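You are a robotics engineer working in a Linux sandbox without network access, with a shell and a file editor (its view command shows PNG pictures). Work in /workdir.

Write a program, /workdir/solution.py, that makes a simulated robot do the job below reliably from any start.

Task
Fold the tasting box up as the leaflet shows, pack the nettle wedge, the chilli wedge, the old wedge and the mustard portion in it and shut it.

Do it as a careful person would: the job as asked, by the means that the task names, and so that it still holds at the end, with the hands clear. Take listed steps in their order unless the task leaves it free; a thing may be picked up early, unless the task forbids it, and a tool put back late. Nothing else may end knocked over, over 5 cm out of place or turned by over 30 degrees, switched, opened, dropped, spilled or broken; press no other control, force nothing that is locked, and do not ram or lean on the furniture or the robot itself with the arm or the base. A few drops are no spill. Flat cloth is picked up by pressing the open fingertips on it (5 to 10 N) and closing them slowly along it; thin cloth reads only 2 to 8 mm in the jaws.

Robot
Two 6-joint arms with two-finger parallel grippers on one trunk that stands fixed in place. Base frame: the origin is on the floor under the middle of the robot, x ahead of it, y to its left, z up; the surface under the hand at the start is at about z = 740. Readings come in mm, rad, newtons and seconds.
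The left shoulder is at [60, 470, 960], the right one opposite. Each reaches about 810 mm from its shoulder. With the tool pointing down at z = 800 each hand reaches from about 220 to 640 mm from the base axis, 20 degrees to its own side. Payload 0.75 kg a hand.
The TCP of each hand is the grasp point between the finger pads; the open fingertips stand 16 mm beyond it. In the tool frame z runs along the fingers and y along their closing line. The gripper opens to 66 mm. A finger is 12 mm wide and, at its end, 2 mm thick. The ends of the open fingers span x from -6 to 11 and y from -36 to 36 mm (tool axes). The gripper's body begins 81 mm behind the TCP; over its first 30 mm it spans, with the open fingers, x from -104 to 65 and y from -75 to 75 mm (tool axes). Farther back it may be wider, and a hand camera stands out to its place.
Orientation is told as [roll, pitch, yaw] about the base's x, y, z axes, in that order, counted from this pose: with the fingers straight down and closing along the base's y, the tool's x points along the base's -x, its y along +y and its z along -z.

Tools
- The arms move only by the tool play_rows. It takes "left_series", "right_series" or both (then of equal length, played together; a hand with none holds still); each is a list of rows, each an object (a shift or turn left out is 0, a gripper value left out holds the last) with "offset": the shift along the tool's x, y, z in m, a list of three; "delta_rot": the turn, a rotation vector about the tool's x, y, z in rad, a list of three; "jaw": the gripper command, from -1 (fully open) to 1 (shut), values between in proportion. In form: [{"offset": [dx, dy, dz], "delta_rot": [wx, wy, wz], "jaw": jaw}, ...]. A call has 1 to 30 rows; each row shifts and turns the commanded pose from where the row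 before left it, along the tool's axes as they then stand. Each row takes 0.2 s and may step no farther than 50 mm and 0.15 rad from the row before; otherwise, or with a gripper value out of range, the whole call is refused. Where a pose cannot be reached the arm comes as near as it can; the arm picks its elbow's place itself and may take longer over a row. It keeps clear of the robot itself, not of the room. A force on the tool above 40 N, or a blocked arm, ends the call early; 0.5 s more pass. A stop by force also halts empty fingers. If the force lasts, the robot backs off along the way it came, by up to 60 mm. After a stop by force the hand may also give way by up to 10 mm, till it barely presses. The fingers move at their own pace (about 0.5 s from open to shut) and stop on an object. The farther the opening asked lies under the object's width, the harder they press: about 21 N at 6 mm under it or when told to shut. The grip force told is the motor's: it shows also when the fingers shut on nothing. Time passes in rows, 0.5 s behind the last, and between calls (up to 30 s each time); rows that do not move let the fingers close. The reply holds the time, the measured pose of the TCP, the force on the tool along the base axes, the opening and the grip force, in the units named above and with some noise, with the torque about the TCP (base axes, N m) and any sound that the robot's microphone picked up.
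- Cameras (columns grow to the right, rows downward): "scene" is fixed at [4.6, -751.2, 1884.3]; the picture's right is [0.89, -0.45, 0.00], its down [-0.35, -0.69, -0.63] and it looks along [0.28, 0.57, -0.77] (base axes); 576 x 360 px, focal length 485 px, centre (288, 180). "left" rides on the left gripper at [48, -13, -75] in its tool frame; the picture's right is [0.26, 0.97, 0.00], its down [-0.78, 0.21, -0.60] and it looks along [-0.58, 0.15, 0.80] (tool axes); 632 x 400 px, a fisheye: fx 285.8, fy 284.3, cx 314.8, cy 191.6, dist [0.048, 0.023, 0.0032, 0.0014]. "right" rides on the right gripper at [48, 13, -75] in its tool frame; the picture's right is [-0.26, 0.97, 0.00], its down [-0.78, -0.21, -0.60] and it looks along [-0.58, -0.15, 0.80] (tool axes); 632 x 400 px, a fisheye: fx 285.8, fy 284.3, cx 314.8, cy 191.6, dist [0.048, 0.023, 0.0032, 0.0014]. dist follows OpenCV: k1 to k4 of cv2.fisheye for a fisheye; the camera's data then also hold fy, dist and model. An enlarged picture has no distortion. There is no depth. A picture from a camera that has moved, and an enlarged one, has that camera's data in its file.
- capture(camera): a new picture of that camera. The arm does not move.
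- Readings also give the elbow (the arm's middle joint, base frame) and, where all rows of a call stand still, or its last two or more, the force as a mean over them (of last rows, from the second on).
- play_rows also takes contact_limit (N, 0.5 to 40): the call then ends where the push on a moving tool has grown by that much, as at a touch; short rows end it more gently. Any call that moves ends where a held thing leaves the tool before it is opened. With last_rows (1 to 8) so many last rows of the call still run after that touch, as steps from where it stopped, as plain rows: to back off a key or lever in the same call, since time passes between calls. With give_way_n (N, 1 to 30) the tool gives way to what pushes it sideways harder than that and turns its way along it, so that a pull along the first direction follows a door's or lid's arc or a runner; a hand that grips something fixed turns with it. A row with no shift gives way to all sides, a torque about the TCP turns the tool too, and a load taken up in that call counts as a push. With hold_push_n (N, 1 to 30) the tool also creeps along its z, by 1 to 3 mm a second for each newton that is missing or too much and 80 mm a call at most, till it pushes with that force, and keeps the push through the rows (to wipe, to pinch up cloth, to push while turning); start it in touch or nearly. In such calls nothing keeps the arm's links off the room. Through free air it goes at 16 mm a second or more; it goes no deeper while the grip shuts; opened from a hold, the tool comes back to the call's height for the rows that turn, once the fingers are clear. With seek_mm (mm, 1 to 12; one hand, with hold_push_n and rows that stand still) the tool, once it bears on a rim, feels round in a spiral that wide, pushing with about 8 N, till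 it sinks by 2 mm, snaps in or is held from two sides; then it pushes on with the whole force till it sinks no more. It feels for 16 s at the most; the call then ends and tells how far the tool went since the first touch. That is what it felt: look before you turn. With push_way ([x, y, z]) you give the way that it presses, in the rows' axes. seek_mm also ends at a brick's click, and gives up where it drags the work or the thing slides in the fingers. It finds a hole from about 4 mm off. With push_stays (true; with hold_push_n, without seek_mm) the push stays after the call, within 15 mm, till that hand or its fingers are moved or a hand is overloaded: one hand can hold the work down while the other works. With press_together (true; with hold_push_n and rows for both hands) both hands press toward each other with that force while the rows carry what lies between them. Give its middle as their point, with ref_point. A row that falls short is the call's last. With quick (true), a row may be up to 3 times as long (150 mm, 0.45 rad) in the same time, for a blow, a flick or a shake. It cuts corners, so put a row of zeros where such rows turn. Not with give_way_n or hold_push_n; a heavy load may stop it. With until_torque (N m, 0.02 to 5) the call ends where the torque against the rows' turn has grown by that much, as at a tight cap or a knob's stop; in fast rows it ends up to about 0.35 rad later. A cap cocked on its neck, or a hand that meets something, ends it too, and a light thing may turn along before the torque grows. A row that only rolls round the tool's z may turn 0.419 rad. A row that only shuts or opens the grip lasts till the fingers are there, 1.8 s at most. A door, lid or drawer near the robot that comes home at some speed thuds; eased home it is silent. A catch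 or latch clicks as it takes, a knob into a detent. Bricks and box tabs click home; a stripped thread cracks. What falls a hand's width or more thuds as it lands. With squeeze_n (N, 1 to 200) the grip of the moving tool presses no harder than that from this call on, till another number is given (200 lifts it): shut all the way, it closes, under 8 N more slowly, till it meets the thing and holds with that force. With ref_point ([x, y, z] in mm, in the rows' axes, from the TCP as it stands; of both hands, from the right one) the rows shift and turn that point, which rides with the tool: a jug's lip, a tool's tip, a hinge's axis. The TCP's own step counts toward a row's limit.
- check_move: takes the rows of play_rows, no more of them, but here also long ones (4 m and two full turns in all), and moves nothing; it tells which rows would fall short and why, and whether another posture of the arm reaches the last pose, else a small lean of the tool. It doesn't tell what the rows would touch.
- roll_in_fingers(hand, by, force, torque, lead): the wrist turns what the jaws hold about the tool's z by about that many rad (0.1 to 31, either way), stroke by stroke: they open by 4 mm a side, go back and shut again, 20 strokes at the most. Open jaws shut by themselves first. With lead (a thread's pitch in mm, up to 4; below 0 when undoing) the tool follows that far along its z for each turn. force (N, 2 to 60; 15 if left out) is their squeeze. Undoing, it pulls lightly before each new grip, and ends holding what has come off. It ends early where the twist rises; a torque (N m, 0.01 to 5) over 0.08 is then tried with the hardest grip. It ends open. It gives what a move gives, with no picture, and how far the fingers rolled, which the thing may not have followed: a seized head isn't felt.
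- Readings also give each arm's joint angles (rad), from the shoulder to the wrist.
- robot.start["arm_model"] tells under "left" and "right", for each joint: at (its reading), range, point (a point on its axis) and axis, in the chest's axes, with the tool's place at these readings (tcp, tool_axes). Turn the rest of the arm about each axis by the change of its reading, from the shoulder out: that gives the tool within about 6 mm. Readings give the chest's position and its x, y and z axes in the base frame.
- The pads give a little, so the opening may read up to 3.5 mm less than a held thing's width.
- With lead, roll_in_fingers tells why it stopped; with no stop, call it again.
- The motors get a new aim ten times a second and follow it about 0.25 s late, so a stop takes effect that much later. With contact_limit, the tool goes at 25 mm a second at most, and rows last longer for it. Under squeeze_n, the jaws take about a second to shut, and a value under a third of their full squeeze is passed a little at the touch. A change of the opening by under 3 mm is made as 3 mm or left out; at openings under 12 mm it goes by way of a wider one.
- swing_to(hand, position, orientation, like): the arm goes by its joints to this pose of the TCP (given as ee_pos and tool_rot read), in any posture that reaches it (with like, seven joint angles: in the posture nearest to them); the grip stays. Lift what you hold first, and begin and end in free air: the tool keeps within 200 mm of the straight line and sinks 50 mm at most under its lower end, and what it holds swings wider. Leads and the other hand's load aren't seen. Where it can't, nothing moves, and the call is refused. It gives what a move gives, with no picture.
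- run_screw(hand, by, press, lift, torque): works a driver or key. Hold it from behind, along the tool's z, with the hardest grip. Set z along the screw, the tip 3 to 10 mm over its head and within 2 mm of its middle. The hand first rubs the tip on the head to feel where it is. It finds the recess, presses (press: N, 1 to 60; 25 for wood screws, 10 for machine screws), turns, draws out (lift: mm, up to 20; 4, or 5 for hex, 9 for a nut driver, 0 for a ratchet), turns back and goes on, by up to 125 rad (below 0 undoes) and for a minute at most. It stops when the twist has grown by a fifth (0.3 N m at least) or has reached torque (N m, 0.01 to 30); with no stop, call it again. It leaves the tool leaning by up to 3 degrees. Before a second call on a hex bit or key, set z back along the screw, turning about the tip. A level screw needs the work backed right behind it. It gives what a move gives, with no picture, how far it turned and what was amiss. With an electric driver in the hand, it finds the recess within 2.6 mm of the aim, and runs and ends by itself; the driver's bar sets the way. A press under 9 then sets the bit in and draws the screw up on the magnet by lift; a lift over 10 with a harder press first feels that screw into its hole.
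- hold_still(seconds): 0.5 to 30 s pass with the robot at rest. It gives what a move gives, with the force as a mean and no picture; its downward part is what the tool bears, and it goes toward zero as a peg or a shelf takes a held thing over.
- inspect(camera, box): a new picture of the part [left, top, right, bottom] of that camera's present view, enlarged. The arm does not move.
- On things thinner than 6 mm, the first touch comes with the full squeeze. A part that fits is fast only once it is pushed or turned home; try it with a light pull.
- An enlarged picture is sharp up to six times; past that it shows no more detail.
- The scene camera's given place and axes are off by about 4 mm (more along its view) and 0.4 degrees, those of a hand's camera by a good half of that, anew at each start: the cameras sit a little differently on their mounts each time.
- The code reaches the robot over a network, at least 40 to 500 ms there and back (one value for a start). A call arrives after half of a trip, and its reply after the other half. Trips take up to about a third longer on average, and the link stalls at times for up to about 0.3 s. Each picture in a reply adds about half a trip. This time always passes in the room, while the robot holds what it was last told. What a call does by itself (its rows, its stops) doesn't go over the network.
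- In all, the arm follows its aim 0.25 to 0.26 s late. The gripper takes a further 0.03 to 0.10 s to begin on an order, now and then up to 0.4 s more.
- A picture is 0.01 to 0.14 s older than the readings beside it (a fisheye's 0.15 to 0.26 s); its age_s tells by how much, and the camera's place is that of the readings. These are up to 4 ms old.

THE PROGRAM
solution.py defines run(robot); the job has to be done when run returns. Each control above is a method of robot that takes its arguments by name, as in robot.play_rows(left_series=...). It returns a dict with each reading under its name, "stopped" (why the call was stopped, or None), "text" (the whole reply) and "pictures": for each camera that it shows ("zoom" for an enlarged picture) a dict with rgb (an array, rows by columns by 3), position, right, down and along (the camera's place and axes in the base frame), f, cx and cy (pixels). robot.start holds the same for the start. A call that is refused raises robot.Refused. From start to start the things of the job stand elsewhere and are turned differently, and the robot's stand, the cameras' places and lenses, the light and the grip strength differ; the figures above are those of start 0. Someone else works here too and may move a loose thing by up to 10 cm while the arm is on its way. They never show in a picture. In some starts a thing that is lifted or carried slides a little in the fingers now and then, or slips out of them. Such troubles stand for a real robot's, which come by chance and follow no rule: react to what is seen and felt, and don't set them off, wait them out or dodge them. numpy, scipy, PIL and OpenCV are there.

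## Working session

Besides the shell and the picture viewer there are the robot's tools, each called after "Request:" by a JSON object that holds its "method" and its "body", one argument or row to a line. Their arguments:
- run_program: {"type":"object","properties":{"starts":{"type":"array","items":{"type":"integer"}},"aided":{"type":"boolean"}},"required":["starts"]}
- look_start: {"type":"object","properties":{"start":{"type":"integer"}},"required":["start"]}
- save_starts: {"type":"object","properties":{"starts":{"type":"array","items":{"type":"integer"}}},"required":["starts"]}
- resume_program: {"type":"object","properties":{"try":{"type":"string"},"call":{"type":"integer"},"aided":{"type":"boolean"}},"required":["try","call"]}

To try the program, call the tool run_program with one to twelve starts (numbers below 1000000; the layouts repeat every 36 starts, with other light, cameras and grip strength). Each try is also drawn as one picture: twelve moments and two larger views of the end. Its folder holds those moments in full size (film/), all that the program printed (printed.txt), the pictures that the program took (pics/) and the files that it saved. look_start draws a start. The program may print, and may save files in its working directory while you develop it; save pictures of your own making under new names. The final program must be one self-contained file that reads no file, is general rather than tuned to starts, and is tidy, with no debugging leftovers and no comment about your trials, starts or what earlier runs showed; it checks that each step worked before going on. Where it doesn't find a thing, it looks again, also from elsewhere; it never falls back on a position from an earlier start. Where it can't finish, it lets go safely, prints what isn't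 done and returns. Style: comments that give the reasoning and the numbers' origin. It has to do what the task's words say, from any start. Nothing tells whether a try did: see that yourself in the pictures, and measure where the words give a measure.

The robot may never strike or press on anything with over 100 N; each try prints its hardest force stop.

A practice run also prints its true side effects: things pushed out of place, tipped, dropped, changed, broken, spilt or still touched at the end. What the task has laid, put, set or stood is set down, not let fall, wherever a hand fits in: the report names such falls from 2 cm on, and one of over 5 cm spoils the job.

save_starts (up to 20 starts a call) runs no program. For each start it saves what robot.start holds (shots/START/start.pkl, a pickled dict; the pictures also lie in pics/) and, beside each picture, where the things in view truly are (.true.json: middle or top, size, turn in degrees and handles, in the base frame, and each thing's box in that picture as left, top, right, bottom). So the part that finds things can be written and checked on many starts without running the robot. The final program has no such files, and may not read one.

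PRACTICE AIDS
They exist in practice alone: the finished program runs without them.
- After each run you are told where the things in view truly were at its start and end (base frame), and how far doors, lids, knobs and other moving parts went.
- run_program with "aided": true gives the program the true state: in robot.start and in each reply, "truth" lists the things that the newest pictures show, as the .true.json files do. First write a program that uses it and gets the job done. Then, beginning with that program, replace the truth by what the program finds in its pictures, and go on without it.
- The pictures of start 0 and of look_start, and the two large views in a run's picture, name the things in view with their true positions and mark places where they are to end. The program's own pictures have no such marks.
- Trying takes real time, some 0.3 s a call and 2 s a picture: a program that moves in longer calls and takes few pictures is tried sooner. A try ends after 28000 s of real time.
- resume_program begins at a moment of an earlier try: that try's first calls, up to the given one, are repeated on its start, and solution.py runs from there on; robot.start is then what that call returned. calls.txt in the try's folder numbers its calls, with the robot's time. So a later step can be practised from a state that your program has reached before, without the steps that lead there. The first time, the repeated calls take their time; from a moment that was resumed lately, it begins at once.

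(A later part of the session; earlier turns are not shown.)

```bash
cd /workdir; cat dev/src/70_job.py dev/src/90_dev.py dev/exp/e41.py dev/build.sh
```

```text
# ---------------------------------------------------------------------------------------------
# The job
# ---------------------------------------------------------------------------------------------

# The places of the box at which both hands reach all that a part of the work needs.
TRAY_PLACE, PACK_PLACE, LID_PLACE, SHUT_PLACE = vec(400, 60, 0), vec(380, 25, 0), vec(400, 150, 0), vec(385, 0, 0)
LOCKED = {"top": 88, "inner": 92, "near front ear": 90, "far front ear": 90}


class Job:
    def __init__(self, rig):
        self.rig = rig
        self.box = self.packer = None

    def until(self, done, act, tries, failure, **ranges):
        """Act and look until a test passes. `ranges` are those of the creases that the act moves."""
        for attempt in range(tries):
            if done():
                return
            try:
                act(attempt)
                self.box.release()
            except Stopped as why:
                log('   STOPPED', why)
                self.box.back_off()
            self.box.see(**ranges)
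        if not done():
            raise Trouble(failure)

    def bring(self, goal, middle, within=6):
        box = self.box
        box.middle = middle
        self.until(lambda: np.abs((box.shape.place - goal) * (1, 1, 200)).max() < within,
                   lambda _: box.slide(goal), 5, "the box would not slide into place")

    def for_arm(self, hand, place):
        """A place, shifted by the error of the foot of the arm whose reach it tests."""
        return place + np.r_[self.rig.arms[hand].error[6:8], 0]

    def prepare(self):
        self.box = Folder(self.rig, self.rig.calibrate())
        self.packer = Packer(self.box)
        goal = self.for_arm("left", TRAY_PLACE)
        places = [*np.linspace(self.box.shape.place, goal, 5)[1:], PACK_PLACE]
        taken = [np.vstack([apply(flat(*place), panel.corners) for place in places]) for panel in PANELS.values()]
        # The left hand lies low beyond the blank's end when it lifts the front wall.
        self.packer.clear(taken + [apply(flat(*goal), [(u, v, 0) for u in (-30, 30) for v in (200, 262)])])
        self.box.shape = self.rig.find(self.box.shape)
        self.bring(goal, 0, 5)

    def stand_up(self, name, hand, lift, push, top, least, **others):
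        """Fold a side, wing or flap. `lift` and `push` are where to hold, and where along the crease to work."""
        box = self.box

        def start(_):
            box.hold(hand, lift[0], jaw=56, press=26)
            box.start_fold(name, lift[1])

        def finish(attempt):
            box.hold(hand, push[0], press=24)
            box.push_over(name, push[1], top + 3 * attempt)

        self.until(lambda: box.angle(name) > 8, start, 5, f"the {name} would not lift", **{name: (-3, 45)})
        self.until(lambda: box.angle(name) > least, finish, 3, f"the {name} would not stay up", **{name: (5, 110)}, **others)

    def sides(self):
        for where in ("far", "near"):
            self.stand_up(where + " side", "right", ((0, -15), 70), ((0, 22), 43), 152, 82,
                          **{f"{where} {end} ear": (-60, 20) for end in ("front", "back")})

    def ears(self):
        box, sides = self.box, {"far side": (70, 100), "near side": (70, 100)}
        for end, hand, spot, jaw in (("back", "left", (0, 50), 60), ("front", "right", (0, -35), 50)):
            ears = [f"{where} {end} ear" for where in ("far", "near")]

            def fold(_):
                box.hold(hand, spot, jaw=jaw, tilt=22, press=22)
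                for ear in ears:
                    if box.angle(ear) < 70:
                        box.fold_ear(ear)
                for side in sides if end == "front" else ():
                    box.nudge(side)

            self.until(lambda: min(map(box.angle, ears)) > 70, fold, 3, f"the {end} ears would not stay in",
                       **sides, **dict.fromkeys(ears, (-40, 120)))

    def front(self):
        box = self.box

        def lift(_):
            box.hold("right", (0, -35), jaw=50, tilt=22)
            box.lift_edge("front", 109.5)

        self.until(lambda: box.angle("front") > 6, lift, 5, "the front wall would not lift", front=(-3, 45))
        checkpoint(self, 'edge')
        clicks = self.rig.clicks
        box.hold("right", (0, -35), jaw=50, tilt=22)
        box.roll_front()
        box.press_top(0)
        box.release()
        if self.rig.clicks < clicks + 2:
            raise Trouble("the inner wall's tabs have not clicked home")
        box.shape.angles.update(LOCKED, front=89.5)
        box.fixed = list(LOCKED)
        box.see(front=(40, 95))

    def pack(self):
        self.bring(PACK_PLACE, 0, 10)
        for name in PORTIONS:
            self.packer.pack(name)

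    def wings(self):
        self.bring(self.for_arm("right", LID_PLACE), -225, 8)
        for where in ("far", "near"):
            self.stand_up(where + " wing", "left", ((0, -195), -280), ((0, -232), -255), 157, 85)
        self.stand_up("flap", "left", ((0, -195), 0), ((0, -240), 0), 125, 55)

    def shut(self):
        box = self.box
        self.bring(SHUT_PLACE, -50, 10)
        checkpoint(self, 'back')
        box.only = ('BW', 'LID', 'FL', 'nW', 'fW', 'fBE', 'WT')
        box.brace()
        box.raise_lid()
        box.shape.angles['back'] = 22
        box.lower_lid()


# ======================= DEV ONLY =======================
import pickle, json, os
np.set_printoptions(precision=1, suppress=True, linewidth=220)
class Tap:
    def __init__(s, robot): s._r = robot; s.n = 0; s.last = robot.start; s.start = robot.start; s.Refused = robot.Refused; s.truth = {}; s.log = []; s.verbose = False
    def __getattr__(s, name):
        f = getattr(s._r, name)
        def call(**k):
            s.n += 1
            r = f(**k)
            if 'left_ee_pos' in r: s.last = r
            for t in r.get('truth') or []: s.truth[t['name'].replace('tasting box ', '')] = dict(t, n=s.n)
            snd = [l for l in r['text'].split('\n') if 'sound' in l.lower() or 'heard' in l.lower() or 'click' in l.lower()]
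            if snd or r['stopped']: print('   call', s.n, name, snd, r['stopped'])
            if 'out of reach' in r['text']: print('   call', s.n, [l for l in r['text'].split('\n') if 'truth' not in l and 'joint' not in l][:12], {a: b for a, b in k.items()} if s.verbose else '')
            return r
        return call
def checkpoint(obj, name, **extra):
    rig = getattr(obj, 'rig', obj); tap = rig.robot; rig.robot = None
    import sys, types; m = types.ModuleType(__name__); m.__dict__.update(globals()); sys.modules[__name__] = m
    pickle.dump((obj, tap.n, extra), open(f'ck_{name}.pkl', 'wb')); rig.robot = tap
    print(f'CHECKPOINT {name} call {tap.n}')
def restore(robot, path):
    class U(pickle.Unpickler):
        def find_class(s, m, n): return globals()[n] if n in globals() and 'numpy' not in m else super().find_class(m, n)
    obj, n, extra = U(open(path, 'rb')).load(); rig = getattr(obj, 'rig', obj); rig.robot = Tap(robot); rig.robot.n = n; rig.mute = False
    for a in rig.arms.values():
        if not hasattr(a, 'strain'): a.strain = np.zeros(6)
        if not hasattr(a, 'bias'): a.bias = np.zeros(6)
        if not hasattr(a, 'push'): a.push = np.zeros(3)
    return obj, extra
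SHORT = {'right side': 'nS', 'left side': 'fS', 'right front ear': 'nFE', 'left front ear': 'fFE', 'right back ear': 'nBE', 'left back ear': 'fBE', 'front wall': 'FW', 'wall top': 'WT', 'inner wall': 'IW', 'back wall': 'BW', 'lid': 'LID', 'right lid wing': 'nW', 'left lid wing': 'fW', 'lid flap': 'FL'}
def tr(rig):
    t = rig.robot.truth; b = t.get('tasting box')
    return (f"box {b['centre']} {(b['yaw'])%360-180:.0f} t{b['tilt']} " if b else '') + ' '.join(f"{v}={t[k]['now']:.0f}" + ('' if t[k]['n'] == rig.robot.n else '?') for k, v in SHORT.items() if k in t and abs(t[k]['now']) > 0.5)
def snap(rig, name, B, lo=(-170, -200, 0), hi=(170, 230, 130)):
    pts = apply(B, [(a, b, c) for a in (lo[0], hi[0]) for b in (lo[1], hi[1]) for c in (lo[2], hi[2])])
    v = rig.overview(pts); im = np.clip(v.rgb[..., ::-1], 0, 255).astype('u1').copy()
    cv2.putText(im, name, (4, 16), 0, 0.55, (0, 255, 255), 1); cv2.imwrite(f'snap_{rig.robot.n:04d}.png', im)
    return v
def st(rig, hand, B, tag=''):
    a = rig.arms[hand]; Bi = inverse(B)
    print(tag, hand[0], 'aim', apply(Bi, apply(a.tool(a.aim), TIP)), 'tip', apply(Bi, a.tip()), 'w', a.width, 'F', B[:3, :3].T @ a.force, tr(rig))
TRUE = {'right side': 'near side', 'left side': 'far side', 'right front ear': 'near front ear', 'left front ear': 'far front ear', 'right back ear': 'near back ear', 'left back ear': 'far back ear', 'front wall': 'front', 'wall top': 'top', 'inner wall': 'inner', 'back wall': 'back', 'lid': 'lid', 'right lid wing': 'near wing', 'left lid wing': 'far wing', 'lid flap': 'flap'}
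def true_angles(rig):
    t = rig.robot.truth; return {v: t[k]['now'] for k, v in TRUE.items() if k in t}
def hand_boxes(jaw):
    b = [('rail', (-22, -75, -98), (22, 75, -73)), ('mount', (-118, -25, -138), (-25, 25, -95)), ('cam', (20, -30, -97), (65, 30, -70)), ('wrist', (-35, -40, -230), (35, 40, -98))]
    for s in (1, -1):
        for z0, z1 in ((8, 16), (-2, 8), (-15, -2), (-30, -15), (-45, -30), (-73, -45)):
            f = min(1, (16 - (0.6 * z0 + 0.4 * z1)) / 73); y = sorted((s * jaw / 2, s * (jaw / 2 + 2 + 25 * f)))
            b.append(('finger' if z1 > -40 else 'fbase', (-4 - 26 * f, y[0], z0), (10 + 20 * f, y[1], z1)))
    return [n for n, _, _ in b], np.array([l for _, l, _ in b], float), np.array([h for _, _, h in b], float)
_G = np.array([(a, b, c) for a in np.linspace(0, 1, 5) for b in np.linspace(0, 1, 5) for c in np.linspace(0, 1, 5) if sum(x in (0, 1) for x in (a, b, c)) >= 2])
def hand_points(jaw):
    n, lo, hi = hand_boxes(jaw); return np.repeat(n, len(_G)), (lo[:, None] + (hi - lo)[:, None] * _G).reshape(-1, 3)
def to_hand(T, jaw, P):
    n, lo, hi = hand_boxes(jaw); Q = apply(inverse(T), P)[:, None]; d = np.maximum(lo - Q, Q - hi)
    return n, np.linalg.norm(np.maximum(d, 0), axis=2) + np.minimum(d.max(2), 0)
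def panel_points(B, angles):
    M = folded(angles); names, P = [], []
    for k, p in PANELS.items():
        c = p.corners + UP * 1.4
        if abs((M[k][2, 2]) - 1) < 1e-3 and abs(M[k][2, 3]) < 1: continue
        e = np.vstack([np.linspace(a, b, int(np.linalg.norm(b - a) / 6) + 2) for a, b in zip(c, np.roll(c, -1, 0))])
        e = np.vstack([e] + [c.mean(0) + (e[::2] - c.mean(0)) * f for f in (0.75, 0.5, 0.25)])
        P.append(apply(B @ M[k], e)); names += [k] * len(e)
    return np.array(names), (np.vstack(P) if P else np.zeros((0, 3)))
def clearances(rig, state, B=None, angles=None):
    """state: hand -> (q, jaw, push)"""
    out = {}; T = {h: rig.arms[h].tool(state[h][0]) for h in HANDS}
    def put_(k, d): out[k] = min(out.get(k, 999), d)
    for h, o in (HANDS, HANDS[::-1]):
        n, P = hand_points(state[h][1]); P = apply(T[h], P)
        m, d = to_hand(T[o], state[o][1], P); i, j = np.unravel_index(d.argmin(), d.shape); put_(f'{h[0]}.{n[i]}-{o[0]}.{m[j]}', d.min())
        body = n != 'finger'; i = P[body, 2].argmin(); put_(f'{h[0]}.{n[body][i]}-table', P[body, 2].min() - TABLE)
        a = rig.arms[h]; C = apply(a.nominal(state[h][0] + sum(a.loads(state[h][0], state[h][2]))), hand_points(state[h][1])[1])
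        put_(f'{h[0]}-platform', np.maximum(C[:, 0] - 180, C[:, 2] - 840).min())
        d = (590 + 0.577 * (P[:, 2] - TABLE) - P[:, 0]) * 0.866 + 999 * (np.abs(P[:, 1]) > 340); put_(f'{h[0]}.{n[d.argmin()]}-leaflet', d.min())
        q = state[h][0]; m = deg(np.minimum(q - Q_MIN, Q_MAX - q)); put_(f'{h[0]}-q{m.argmin() + 1}', m.min()); put_(f'{h[0]}-singular', abs(deg(q[4])))
        put_(f'{h[0]}-reach', 606 - np.linalg.norm(a.links(state[h][0])[1] - a.shoulder))
        if angles:
            pn, PP = panel_points(B, angles)
            if len(PP):
                m, d = to_hand(T[h], state[h][1], PP); d = d[:, [k != 'finger' for k in m]]; m = [k for k in m if k != 'finger']
                i, j = np.unravel_index(d.argmin(), d.shape); put_(f'{h[0]}.{m[j]}-{pn[i]}', d.min())
    return out
WORST = {}
_play = Rig.play
def _checked(self, tracks, **options):
    if getattr(self, 'watch', True) and isinstance(self.robot, Tap):
        worst = {}; st_ = {h: (a.aim, a.width if a.jaw is None else a.jaw, a.push) for h, a in self.arms.items()}
        B = truthB(self) if 'tasting box' in self.robot.truth else None; ang = true_angles(self) if B is not None else None
        if B is None: B, ang = getattr(self, 'devB', None), getattr(self, 'devang', None)
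        for i in range(max(len(t) for t in tracks.values())):
            for h, t in tracks.items():
                s = t[min(i, len(t) - 1)]; st_[h] = (s[0], st_[h][1] if s[1] is None else s[1], s[2] if len(s) > 2 and s[2] is not None else np.zeros(3))
            for k, d in clearances(self, st_, B, ang).items(): worst[k] = min(worst.get(k, 999), d)
        for k, d in worst.items(): WORST[k] = min(WORST.get(k, 999), d)
        bad = {k: round(d) for k, d in worst.items() if d < (3 if 'finger' in k else 4 if '-q' in k or 'sing' in k else 10)}
        if bad and not getattr(self, 'mute', False) and bad != getattr(self, 'lastbad', None): print('   !! call', self.robot.n + 1, bad)
        self.lastbad = bad
    return _play(self, tracks, **options)
Rig.play = _checked
def shot(rig, hand, name=''):
    im = rig.robot.capture(camera=hand)['pictures'][hand]['rgb'][..., ::-1].copy()
    cv2.putText(im, name, (4, 16), 0, 0.55, (0, 255, 255), 1); cv2.imwrite(f'snap_{rig.robot.n:04d}.png', im)
import traceback, sys
def guarded(f):
    def g(robot):
        try: f(robot)
        except Exception as e: print('EXC', repr(e), [(x.name, x.lineno) for x in traceback.extract_tb(sys.exc_info()[2])][1:])
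    return g
def quiet(f):
    """prints go to log.txt, so that the tool's reply stays short"""
    def g(robot):
        out = sys.stdout; sys.stdout = open('log.txt', 'w', buffering=1)
        try: guarded(f)(robot)
        finally: sys.stdout = out
        print(open('log.txt').read()[-200:].split('\n', 1)[-1])
    return g
log = print
def short(k): return {v: SHORT[t] for t, v in TRUE.items()}.get(k, k)
def dev_seen(f, views, shape, ranges):
    rig = f.rig; t = true_angles(rig); n = rig.robot.n
    print(f'SEE {n} {shape.values([])} n{shape.support}', ' '.join(f"{short(k)}={a:.0f}" + (f"({t[k]:.0f})" if k in t else '') for k, a in shape.angles.items() if k not in f.fixed), tr(rig)[:32] if t else '')
    pickle.dump(dict(views=[(v.lens, v.T, cv2.imencode('.png', np.clip(v.raw, 0, 255).astype('u1'))[1]) for v in views], before=(f.shape.place, f.shape.angles), after=(shape.place, shape.angles), ranges=ranges, fixed=list(f.fixed), truth=t), open(f'see_{n:04d}.pkl', 'wb'))
def dev_note(f, hand, F, tag):
    rig = f.rig; a, b = f.finger(hand, F, -1), f.finger(hand, F, 1); t = rig.robot.truth
    ch = ' '.join(f"{v}={t[k]['now']:.0f}" for k, v in SHORT.items() if k in t and t[k]['n'] == rig.robot.n and abs(t[k]['now'] - f.angle(TRUE[k])) > 2.5 and (not getattr(f, 'only', None) or v in f.only))
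    print(f"  {tag}: in({a[0]:.1f},{a[2]:.1f}) out({b[0]:.1f},{b[2]:.1f}) g{rig.robot.last.get(hand + '_grasp_force', 0):.0f} F{F[:3, :3].T @ felt(rig.arms[hand])} {ch}" + (f" TILT{t['tasting box']['tilt']}" if t.get('tasting box', {}).get('tilt', 0) > 1 else ''))
def felt(a):
    J = np.stack([a.loads(a.q, d)[1] for d in np.eye(3)], 1)
    w = STIFFNESS / STIFFNESS.max()
    return np.linalg.lstsq(J * w[:, None] ** 0.5, (a.aim + a.strain - a.q) * w ** 0.5, rcond=None)[0]
_vinit = View.__init__
def _vi(self, picture, T, mount=None): _vinit(self, picture, T, mount); self.raw = picture['rgb']
View.__init__ = _vi
def truthB(rig):
    b = rig.robot.truth['tasting box']; return flat(b['centre'][0], b['centre'][1], rad(b['yaw'] - 180))
def dev_item(rig, name, hand):
    t = rig.robot.truth.get(name)
    if not t: return ''
    return f"tip {rig.arms[hand].tip()} true {t['centre']} y{t['yaw']} t{t['tilt']}" + ('' if t['n'] == rig.robot.n else '?')
def run(robot):
    rig = Rig(Tap(robot)); rig.mute = True; job = Job(rig)
    for step in (job.prepare, job.sides, job.ears, job.front, job.pack, job.wings, job.shut):
        step(); checkpoint(job, step.__name__)
    job.box.withdraw()
    for k in range(3):
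        rig.note(rig.robot.hold_still(seconds=10)); shot(rig, 'left', 'end'); print(rig.time, tr(rig)[24:])
#!/bin/bash
cd /workdir; cat dev/src/*.py $1 > solution.py; echo 'run = quiet(run)' >> solution.py; python3 -m py_compile solution.py
```

```bash
cd /workdir; cat dev/src/10_base.py dev/src/20_arm.py dev/src/35_box.py dev/src/50_robot.py
```

```text
"""Fold the tasting box, pack it and shut it."""
import re

import cv2
import numpy as np
from scipy.ndimage import map_coordinates
from scipy.spatial.transform import Rotation

TABLE = 740.0            # height of the table top (mm), from the task sheet
UP, NONE = np.array([0.0, 0.0, 1.0]), np.zeros(3)
rad, deg = np.radians, np.degrees


class Trouble(Exception):
    """A step did not work, and trying again would not help."""


class Stopped(Trouble):
    """The robot ended a move early."""


# ---------------------------------------------------------------------------------------------
# Poses are 4 x 4 matrices in mm.
# ---------------------------------------------------------------------------------------------

def vec(*a):
    return np.array(a, float)


def unit(v):
    v = np.asarray(v, float)
    return v / (np.linalg.norm(v, axis=-1, keepdims=True) + 1e-12)


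def turn(w):
    """Rotation matrix of a rotation vector."""
    return cv2.Rodrigues(np.array(w, float))[0]


def turn_of(R):
    return Rotation.from_matrix(R).as_rotvec()


def pose(p=(0, 0, 0), R=None):
    T = np.eye(4)
    T[:3, 3] = p
    if R is not None:
        T[:3, :3] = R
    return T


def inverse(T):
    return pose(-T[:3, :3].T @ T[:3, 3], T[:3, :3].T)


def apply(T, X):
    return np.asarray(X, float) @ T[:3, :3].T + T[:3, 3]


def about(point, w):
    """The turn by the rotation vector w about a point."""
    R = turn(w)
    return pose(point - R @ point, R)


def small(x, point=np.zeros(3)):
    """A correction of x[:3] mm and x[3:] degrees about a point."""
    return pose(x[:3]) @ about(point, rad(x[3:]))


def flat(x, y, yaw):
    """The frame of something that lies on the table."""
    return pose((x, y, TABLE), turn(UP * yaw))


def between(A, B, s):
    return pose(A[:3, 3] + s * (B[:3, 3] - A[:3, 3]),
                A[:3, :3] @ turn(s * turn_of(A[:3, :3].T @ B[:3, :3])))


def gap(A, B):
    """Distance (mm) and angle (rad) between two poses."""
    return (np.linalg.norm(A[:3, 3] - B[:3, 3]),
            np.linalg.norm(turn_of(A[:3, :3].T @ B[:3, :3])))


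# ---------------------------------------------------------------------------------------------
# The arms
# ---------------------------------------------------------------------------------------------

HANDS = ("left", "right")
OTHER = {"left": "right", "right": "left"}
TOOL_DOWN = np.diag([-1.0, 1.0, -1.0])      # the tool's axes at roll = pitch = yaw = 0
UPPER_ARM = vec(59.5, 0, 300)               # link lengths, from robot.start["arm_model"]
FOREARM, WRIST_TO_TCP = 300.0, 199.8
Q_MIN = vec(-3.054, -1.815, 0.035, -3.054, -1.833, -3.054)
Q_MAX = vec(3.054, 1.222, 3.107, 3.054, 2.199, 3.054)
TIP = vec(2.5, 0, 16)                       # middle of the shut fingertips, in the tool frame
# Each joint sags under the weight that it bears, and stops short of its command by its friction,
# which grows with that weight. The numbers are fitted to the joints' readings in free air; with
# them in the command, the tool's error falls from 8 mm to 1 mm.
WEIGHTS = vec(2.26 / 300, 4.66 / 300, 1.0)            # of elbow, wrist (per mm) and hand
SAG = rad([0, 0.13, 0.13, 0.45, 0.33, 0])             # per unit of their moment
FRICTION, FRICTION_BY_SAG = rad([0.26, 0.16, 0.17, 0.07, 0.05, 0.31]), 0.47
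STIFFNESS = 1000 * vec(90, 265, 240, 55, 100, 30)     # N mm per rad, from pressing on a table


def about_y(a):
    c, s = np.cos(a), np.sin(a)
    return np.array([[c, 0, s], [0, 1, 0], [-s, 0, c]])


def about_z(a):
    c, s = np.cos(a), np.sin(a)
    return np.array([[c, -s, 0], [s, c, 0], [0, 0, 1]])


class Arm:
    """Kinematics and state of one arm.

    `nominal` poses are those that the robot reads and is commanded in. True poses follow from
    them by `error`: six joint offsets, the pose of the arm's foot and that of its camera.
    """

    def __init__(self, name, start):
        self.name = name
        self.side = 1 if name == "left" else -1
        self.shoulder = vec(60, 470 * self.side, 960)
        self.signs = vec(-self.side, 1, 1, -self.side, 1, -self.side)
        self.error = np.zeros(18)
        self.read(start)
        self.mount = inverse(self.nominal(self.q)) @ camera_pose(start["pictures"][name])
        self.bias = np.zeros(6)             # what the command has to make up for besides sag
        self.jaw = 66.0
        self.restart(self.nominal(self.q), self.q)

    def restart(self, command, aim):
        self.command = command              # the pose that the robot adds the next row to
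        self.aim = aim                      # where the joints are meant to be
        self.push = np.zeros(3)             # the force that the fingertips are meant to push with
        self.strain = np.zeros(6)           # how far the command lies beyond the aim for that
        self.way = np.zeros(6)              # the way each joint last went, -1 to 1

    def read(self, reply):
        name = self.name
        R = Rotation.from_euler("xyz", reply[name + "_tool_rot"]).as_matrix() @ TOOL_DOWN
        joints = np.array(reply[name + "_joint angles"])[[0, 1, 3, 4, 5, 6]] * self.signs
        # The pose is read more finely than the joints, but fixes them badly near a singularity.
        q = self.joints_for(pose(reply[name + "_ee_pos"], R), joints)
        self.q = q if q is not None and np.abs(q - joints).max() < 0.005 else joints
        self.width = reply[name + "_gripper_width"]
        self.force = np.array(reply[name + "_wrist_force"])

    def links(self, q):
        """Elbow, wrist and the tool's axes."""
        A = about_z(q[0]) @ about_y(q[1])
        B = A @ about_y(q[2])
        elbow = self.shoulder + A @ UPPER_ARM
        return elbow, elbow + B[:, 2] * FOREARM, B @ about_z(q[3]) @ about_y(q[4]) @ about_z(q[5])

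    def nominal(self, q):
        _, wrist, R = self.links(q)
        return pose(wrist + R[:, 2] * WRIST_TO_TCP, R)

    def joints_for(self, T, near):
        """Elbow-up joints for a nominal pose, the wrist as near as can be to `near`."""
        w = T[:3, 3] - WRIST_TO_TCP * T[:3, 2] - self.shoulder
        upper, crook = np.linalg.norm(UPPER_ARM), np.arctan2(UPPER_ARM[0], UPPER_ARM[2])
        c = (w @ w - upper ** 2 - FOREARM ** 2) / (2 * upper * FOREARM)
        if abs(c) > 1:
            return None
        bend = np.arccos(c)
        q1 = np.arctan2(w[1], w[0])
        q2 = (np.arctan2(np.hypot(w[0], w[1]), w[2]) - crook
              - np.arctan2(FOREARM * np.sin(bend), upper + FOREARM * c))
        q3 = bend + crook
        M = (about_z(q1) @ about_y(q2 + q3)).T @ T[:3, :3]
        both = [vec(q1, q2, q3, np.arctan2(s * M[1, 2], s * M[0, 2]),
                    s * np.arccos(np.clip(M[2, 2], -1, 1)), np.arctan2(s * M[2, 1], -s * M[2, 0]))
                for s in (1, -1)]
        return both[0] if near is None else min(both, key=lambda q: np.abs(q - near).sum())

    def tool(self, q=None, error=None):
        """The tool's true pose."""
        e = self.error if error is None else error
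        return small(e[6:12], self.shoulder) @ self.nominal((self.q if q is None else q) + rad(e[:6]))

    def camera(self, q, error=None):
        e = self.error if error is None else error
        return self.tool(q, e) @ self.mount @ small(e[12:])

    def tip(self):
        return apply(self.tool(), TIP)

    def solve(self, T, near=None):
        """The joints, as they are read, that put the tool truly at T; None if there are none."""
        offsets = rad(self.error[:6])
        q = self.joints_for(inverse(small(self.error[6:12], self.shoulder)) @ T,
                            None if near is None else near + offsets)
        if q is None:
            return None
        q = q - offsets
        # With the elbow straighter than 0.2 rad, the allowance for friction would be out of reach.
        fits = (q > Q_MIN + 0.03).all() and (q < Q_MAX - 0.03).all() and q[2] > 0.4
        return q if fits else None

    def loads(self, q, push):
        """How far the joints give under the arm's weight, and under a push of the fingertips."""
        def energies(q):
            elbow, wrist, R = self.links(q)
            tip = wrist + R @ (TIP + UP * WRIST_TO_TCP)
            return vec(WEIGHTS @ (elbow[2], wrist[2], R[2, 2]), tip @ push)

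        slopes = (np.array([energies(q + d) for d in np.eye(6) * 1e-4]) - energies(q)) / 1e-4
        return slopes[:, 0] * SAG, slopes[:, 1] / STIFFNESS

    def row(self, q, jaw=None, push=None):
        """The row that takes the joints to q, and pushes there. It moves the book-keeping on."""
        self.push = np.zeros(3) if push is None else push
        sag, strain = self.loads(q, self.push)
        self.way = np.clip(self.way + (q + strain - self.aim - self.strain) / rad(0.08), -1, 1)
        self.aim, self.strain = q, strain
        friction = FRICTION + FRICTION_BY_SAG * np.abs(sag + strain)
        command = self.nominal(q + sag + strain + friction * self.way + self.bias)
        # A row may be 50 mm and 0.15 rad long; the next one makes up for what is cut off.
        command = between(self.command, command, 1 / max(1, *np.divide(gap(self.command, command), (49, 0.147))))
        step = inverse(self.command) @ command
        self.command = command
        row = {"offset": (step[:3, 3] / 1000).tolist(), "delta_rot": turn_of(step[:3, :3]).tolist()}
        if jaw is not None and jaw != self.jaw:
            self.jaw = jaw
            row["jaw"] = float(np.clip(1 - jaw / 33, -1, 1))
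        return row


# ---------------------------------------------------------------------------------------------
# The box as a set of hinged panels
# ---------------------------------------------------------------------------------------------
# The box frame has its origin on the table under the middle of the box's floor. Its u axis
# points away from the robot and v to the robot's left, where the front wall is. The sizes are
# measured in pictures of the flat blank.

CARD = 2.8               # thickness of the card (mm); it hinges about its middle
U, V = vec(1, 0, 0), vec(0, 1, 0)


def crease(origin, out):
    """The frame of a crease: x points out along its flat panel, y along the crease, z up."""
    return pose(origin, np.stack([out, np.cross(UP, out), UP], 1))


class Panel:
    def __init__(self, parent, at, out, corners):
        self.parent = parent
        self.crease = crease((*at, 0), out)
        self.corners = np.c_[corners, np.zeros(len(corners))]
        self.length = ((self.corners - self.crease[:3, 3]) @ out).max()
        edges = np.roll(self.corners, -1, 0) - self.corners
        self.outward = unit(np.cross(edges, UP))
        self.outward *= np.sign(self.outward[0] @ (self.corners[0] - self.corners.mean(0)))
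        self.bounds = (self.outward * self.corners).sum(1)
        # Points every 5 mm along the edges, in the middle of the card, and the ways out from them.
        rim = [(corner + unit(edge) * s + UP * CARD / 2, out)
               for corner, edge, out in zip(self.corners, edges, self.outward)
               for s in np.arange(4, np.linalg.norm(edge) - 3.9, 5)]
        self.rim, self.rim_out = np.reshape(rim, (-1, 2, 3)).transpose(1, 0, 2)
        grid = np.mgrid[-150:150:3.0, -380:220:3.0, CARD / 2:CARD:CARD].reshape(3, -1).T
        self.face = grid[(grid @ self.outward.T < self.bounds).all(1)]


def strip(*half):
    """An outline that is the same on both sides of the v axis."""
    return list(half) + [(-u, v) for u, v in half[::-1]]


PANELS = {
    "floor": Panel(None, (0, 0), V, strip((91.5, -96.5), (91.5, 96.5))),
    "front": Panel("floor", (0, 96.5), V, strip((91.5, 96.5), (91.5, 149.6))),
    "top": Panel("front", (0, 149.6), V, strip((89, 149.6), (89, 156.4))),
    "inner": Panel("top", (0, 156.4), V, strip((89, 156.4), (86.5, 209.4))),
    "back": Panel("floor", (0, -96.5), -V, strip((91.5, -149.5), (91.5, -96.5))),
    "lid": Panel("back", (0, -149.5), -V, strip((87, -332.7), (87, -149.5))),
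    "flap": Panel("lid", (0, -332.7), -V, strip((70.5, -377.3), (82.5, -332.7))),
}
for where, s in (("near", -1), ("far", 1)):
    PANELS[where + " side"] = Panel("floor", (91.5 * s, 0), U * s, np.multiply(
        [(91.5, -93.2), (145, -93.2), (145, 93.2), (91.5, 93.2)], (s, 1)))
    for end, t in (("front", 1), ("back", -1)):
        PANELS[f"{where} {end} ear"] = Panel(where + " side", (118 * s, 93.2 * t), V * t, np.multiply(
            [(94, 93.2), (143.2, 93.2), (143.2, 133.5), (133, 153.5), (94, 153.5)], (s, t)))
    PANELS[where + " tab"] = Panel("inner", (50 * s, 209.4), V, np.multiply(
        [(34, 209.4), (67, 209.4), (66, 212.4), (35, 212.4)], (s, 1)))
    PANELS[where + " wing"] = Panel("lid", (87 * s, -240), U * s, np.multiply(
        [(87, -326), (132.4, -307.6), (132.4, -203), (122, -184), (112, -170), (100, -158),
         (87, -154.3)], (s, 1)))


def folded(angles):
    """For each panel, the move from its place in the flat blank to where the angles put it."""
    moves = {None: np.eye(4)}
    for name, panel in PANELS.items():
        hinge = panel.crease[:3, 3] + UP * CARD / 2
        moves[name] = moves[panel.parent] @ about(hinge, -panel.crease[:3, 1] * rad(angles.get(name, 0)))
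    return moves


class Shape:
    """The box as it stands: its place (x, y, yaw) and the angles of its creases in degrees."""

    def __init__(self, place, angles=()):
        self.place, self.angles = np.array(place, float), dict(angles)
        self.frame = flat(*place)

    def moves(self):
        return {name: self.frame @ move for name, move in folded(self.angles).items() if name}

    def values(self, free):
        return np.r_[self.place[:2], deg(self.place[2]), [self.angles.get(name, 0) for name in free]]

    def with_values(self, free, x):
        return Shape((x[0], x[1], rad(x[2])), {**self.angles, **dict(zip(free, x[3:]))})

    def corners(self):
        return np.vstack([apply(move, PANELS[name].corners) for name, move in self.moves().items()])


# ---------------------------------------------------------------------------------------------
# Moving and looking
# ---------------------------------------------------------------------------------------------

def grip_axes(pointing, closing):
    """The tool's axes with the fingers pointing one way and closing along (nearly) another."""
    z = unit(pointing)
    y = unit(closing - z * (np.asarray(closing) @ z))
    return np.stack([np.cross(y, z), y, z], 1)


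def hand_axes(lean=(0, 0), roll=0.0):
    """The tool's axes, with its body leaning toward x and y by so many degrees. At a roll of 0
    the jaws close along y and the bulky camera mount sticks out toward x; at 90, toward y."""
    return turn(rad([-lean[1], lean[0], 0])) @ about_z(rad(roll)) @ TOOL_DOWN


def tip_at(point, R, tip=TIP):
    """The tool's pose that puts a point of the fingers at a point."""
    return pose(np.asarray(point, float) - R @ tip, R)


def raised(T, height):
    return pose(UP * height) @ T


class Rig:
    """The robot, with its errors taken out."""

    def __init__(self, robot):
        self.robot = robot
        self.arms = {hand: Arm(hand, robot.start) for hand in HANDS}
        self.scene_picture = robot.start["pictures"]["scene"]
        self.scene = camera_pose(self.scene_picture)
        self.time, self.clicks = 0.0, 0

    def note(self, reply):
        for arm in self.arms.values():
            arm.read(reply)
        self.time = reply["time_s"]
        self.clicks += sum(line.count("click") for line in reply["text"].splitlines() if line.startswith("heard"))
        return reply

    def swing(self, hand, q):
        """Go to the joints q through free air. Afterwards the robot's own command is known exactly."""
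        arm = self.arms[hand]
        goal = arm.nominal(q + arm.loads(q, np.zeros(3))[0] + arm.bias)
        angles = Rotation.from_matrix(goal[:3, :3] @ TOOL_DOWN).as_euler("xyz")
        like = np.insert(q * arm.signs, 2, 0.0)
        self.note(self.robot.swing_to(hand=hand, position=goal[:3, 3].tolist(),
                                      orientation=angles.tolist(), like=like.tolist()))
        arm.restart(goal, q)

    def play(self, tracks, carrying=False, **options):
        """Play one track of (joints, jaw, push) for each hand named; a shorter one waits at its end."""
        stops = 0
        while True:
            count = max(len(track) for track in tracks.values())
            tracks = {hand: track + track[-1:] * (count - len(track)) for hand, track in tracks.items()}
            series = {hand + "_series": [self.arms[hand].row(*step) for step in track[:30]]
                      for hand, track in tracks.items()}
            reply = self.note(self.robot.play_rows(**series, **options))
            why = reply["stopped"] or "".join(str(reply[key]) for key in reply if "out of reach" in key)
            if not why and count <= 30:
                return reply
            if not why:
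                tracks = {hand: track[30:] for hand, track in tracks.items()}
                continue
            # A stop leaves both commands somewhere near the measured poses, so they are set anew.
            held = {hand: [(arm.aim, None, arm.push)] for hand, arm in self.arms.items()}
            for hand, arm in self.arms.items():
                self.swing(hand, arm.q)
                arm.jaw = None
            # Card that gives way between the jaws is taken for a thing that has dropped out.
            stops += 1
            if carrying or "left the tool" not in why or stops > 8:
                raise Stopped(why)
            row = int(re.search(r"row (\d+)", why).group(1)) - 1
            rest = {**held, **{hand: track[row:] for hand, track in tracks.items()}}
            tracks = {hand: [(self.arms[hand].q, None, track[0][2] * share) for share in (0.35, 0.7)] + track
                      for hand, track in rest.items()}

    def track(self, hand, goals, step=30.0, jaw=None):
        """Joints along straight lines through the goals, `step` mm of the fingertips to a row.

        A goal is a pose, or a pose with the jaws' opening and the force to push with there.
        """
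        arm = self.arms[hand]
        q, shift = arm.aim, pose(TIP)
        last, pushed, track = arm.tool(q) @ shift, arm.push, []
        for goal in goals:
            goal, opening, push = goal if isinstance(goal, tuple) else (goal, jaw, np.zeros(3))
            goal = goal @ shift
            distance, angle = gap(last, goal)
            count = int(np.ceil(max(distance / step, angle / 0.11, np.linalg.norm(push - pushed) / 4, 1)))
            for s in np.arange(1, count + 1) / count:
                before, q = q, arm.solve(between(last, goal, s) @ inverse(shift), q)
                if q is None:
                    raise Trouble(f"the {hand} hand cannot reach {np.round(goal[:3, 3])}")
                # With the wrist nearly straight, a short step can be a long way for its joints.
                parts = int(np.abs(q - before).max() / 0.2) + 1
                track += [(before + (q - before) * (i + 1) / parts, opening, pushed + s * (push - pushed))
                          for i in range(parts)]
            last, pushed = goal, push
        return track

    def joint_track(self, hand, poses, jaw=None):
        """Joints moving evenly through the poses: for free air, where it never meets a limit."""
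        arm = self.arms[hand]
        last, track = arm.aim, []
        for goal in poses:
            q = arm.solve(goal)
            if q is None:
                raise Trouble(f"the {hand} hand cannot reach {np.round(goal[:3, 3])}")
            way = [arm.nominal(last + (q - last) * s) for s in np.linspace(0, 1, 13)]
            distance, angle = 12 * np.max([gap(a, b) for a, b in zip(way, way[1:])], 0)
            count = max(1, int(np.ceil(max(distance / 35, angle / 0.11, np.abs(q - last).max() / 0.15))))
            track += [(last + (q - last) * (i + 1) / count, jaw, NONE) for i in range(count)]
            last = q
        return track

    def travel(self, hand, *poses, jaw=None):
        return self.play({hand: self.joint_track(hand, poses, jaw)})

    def go(self, hand, *poses, step=30.0, jaw=None, **options):
        return self.play({hand: self.track(hand, poses, step, jaw)}, **options)

    def go_both(self, left, right, step=30.0):
        return self.play({"left": self.track("left", left, step), "right": self.track("right", right, step)})

    def settle(self, hand, within=1.0, tries=4):
        """In free air, close in on the pose last aimed at, and learn the sag from what is left."""
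        arm = self.arms[hand]
        for _ in range(tries):
            if np.linalg.norm(arm.tip() - apply(arm.tool(arm.aim), TIP)) < within:
                break
            miss = arm.aim - arm.q
            # A joint that has to go on the way it came only needs a little more command; one that
            # has to go back has to cross its whole band of friction.
            arm.way = np.where(np.abs(miss) > rad(0.1), np.sign(miss), arm.way)
            arm.bias = np.clip(arm.bias + 0.5 * miss, -rad(1), rad(1))
            self.play({hand: [(arm.aim, None, NONE)] * 2})

    def look(self, *hands):
        """Views from the hands' cameras, once the arms are at rest."""
        self.note(self.robot.hold_still(seconds=0.5))
        return [View(self.robot.capture(camera=arm.name)["pictures"][arm.name], arm.camera(arm.q), arm.mount)
                for arm in map(self.arms.get, hands)]

    def overview(self, points=None):
        """A view from the scene camera, enlarged to the points if there are any."""
        if points is None:
            return View(self.robot.capture(camera="scene")["pictures"]["scene"], self.scene)
        px = View(self.scene_picture, self.scene).project(np.asarray(points))
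        size = self.scene_picture["rgb"].shape[1::-1]
        low = np.clip(px.min(0) - 9, 0, np.subtract(size, 40))
        high = np.clip(px.max(0) + 9, low + 40, size)
        reply = self.robot.inspect(camera="scene", box=[int(v) for v in (*low, *high)])
        return View(reply["pictures"]["zoom"], self.scene)

    def rest_pose(self, hand):
        """High up on the hand's own side, out of the scene camera's way."""
        return tip_at((330, 400 * self.arms[hand].side, 960), TOOL_DOWN)

    def rest(self):
        self.play({hand: self.joint_track(hand, [self.rest_pose(hand)]) for hand in HANDS})

    def make_way(self, hand):
        """Take the other hand out of the middle."""
        other = OTHER[hand]
        if abs(self.arms[other].tip()[1]) < 300:
            self.travel(other, self.rest_pose(other))

    def calibration_poses(self, hand, blank):
        """Poses over the blank that move every joint and keep much of the outline in view."""
        arm = self.arms[hand]
        middle = apply(blank, (0, 40 if hand == "left" else -190, 0))
        poses = []
        # Tips' shift out from the robot and toward the hand's side, height, tilt toward the
        # other side, tilt away from the robot, and roll of the hand (degrees).
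        for out, aside, height, across, away, roll in (
                (-70, 30, 190, 0, -15, 0), (-20, 60, 150, 35, -15, 30), (-60, 40, 110, 45, 0, 80),
                (10, 20, 130, 35, 10, 110), (-30, 20, 170, 10, 10, 60), (-90, -60, 120, 20, -20, 20),
                (-60, -40, 90, 35, -10, -35), (-20, -20, 140, 30, 10, -90), (-90, 50, 100, 5, -25, -30)):
            point = middle + (out, aside * arm.side, height)
            point[0] = np.clip(point[0], 310, 470)
            R = turn(rad([-across * arm.side, -away, 0])) @ about_z(rad(roll) * arm.side) @ TOOL_DOWN
            for _ in range(12):
                q = arm.solve(tip_at(point, R))
                if q is not None and q[2] > 0.6:
                    poses.append(tip_at(point, R))
                    break
                point += 15 * unit((arm.shoulder - point) * (1, 1, 0))
        return poses

    def close_ups(self, shape):
        """Two enlarged scene views, one of each half of the box."""
        corners = shape.corners()
        v = apply(inverse(shape.frame), corners)[:, 1]
        return [self.overview(part) for part in (corners[v > -160], corners[v < -90])]

    def find(self, shape, turns=60):
        """The box, wherever it may be, from the scene camera."""
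        score, shape = search(self.overview(), shape, turns)
        if score < 0.35:
            raise Trouble("the box is not to be seen")
        return refine(self.close_ups(shape), shape, {}, (24, 12, 6, 3, 3))

    def calibrate(self):
        """Learn the arms' and cameras' errors from views of the flat blank; gives its place."""
        for hand in HANDS:
            self.swing(hand, self.arms[hand].solve(self.rest_pose(hand)))
        for _ in range(3):
            blank = self.find(Shape((400, 0, 0)))
            shots = [(None, None, lock_on(view, blank)) for view in self.close_ups(blank)]
            for hand, arm in self.arms.items():
                for T in self.calibration_poses(hand, blank.frame):
                    self.travel(hand, T)
                    view, = self.look(hand)
                    shots.append((hand, arm.q, lock_on(view, blank)))
                self.travel(hand, self.rest_pose(hand))
            # The views only belong together if nobody has moved the blank meanwhile.
            if np.abs((self.find(blank).place - blank.place) * (1, 1, 300)).max() > 1.5:
                continue
            shots = [shot for shot in shots if shot[2] is not None]
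            given = camera_pose(self.scene_picture)
            misfit, self.scene, place = adjust(self.arms, shots, given, blank.place)
            shots = [shot for shot, m in zip(shots, misfit) if m < 0.8]
            if all(sum(shot[0] == hand for shot in shots) >= 5 for hand in HANDS):
                misfit, self.scene, place = adjust(self.arms, shots, given, place)
                log('cal', len(shots), np.round(np.array(misfit) * 100), [np.round(a.error, 1) for a in self.arms.values()])
                return Shape(place)
        raise Trouble("the arms could not be calibrated on the blank")
```

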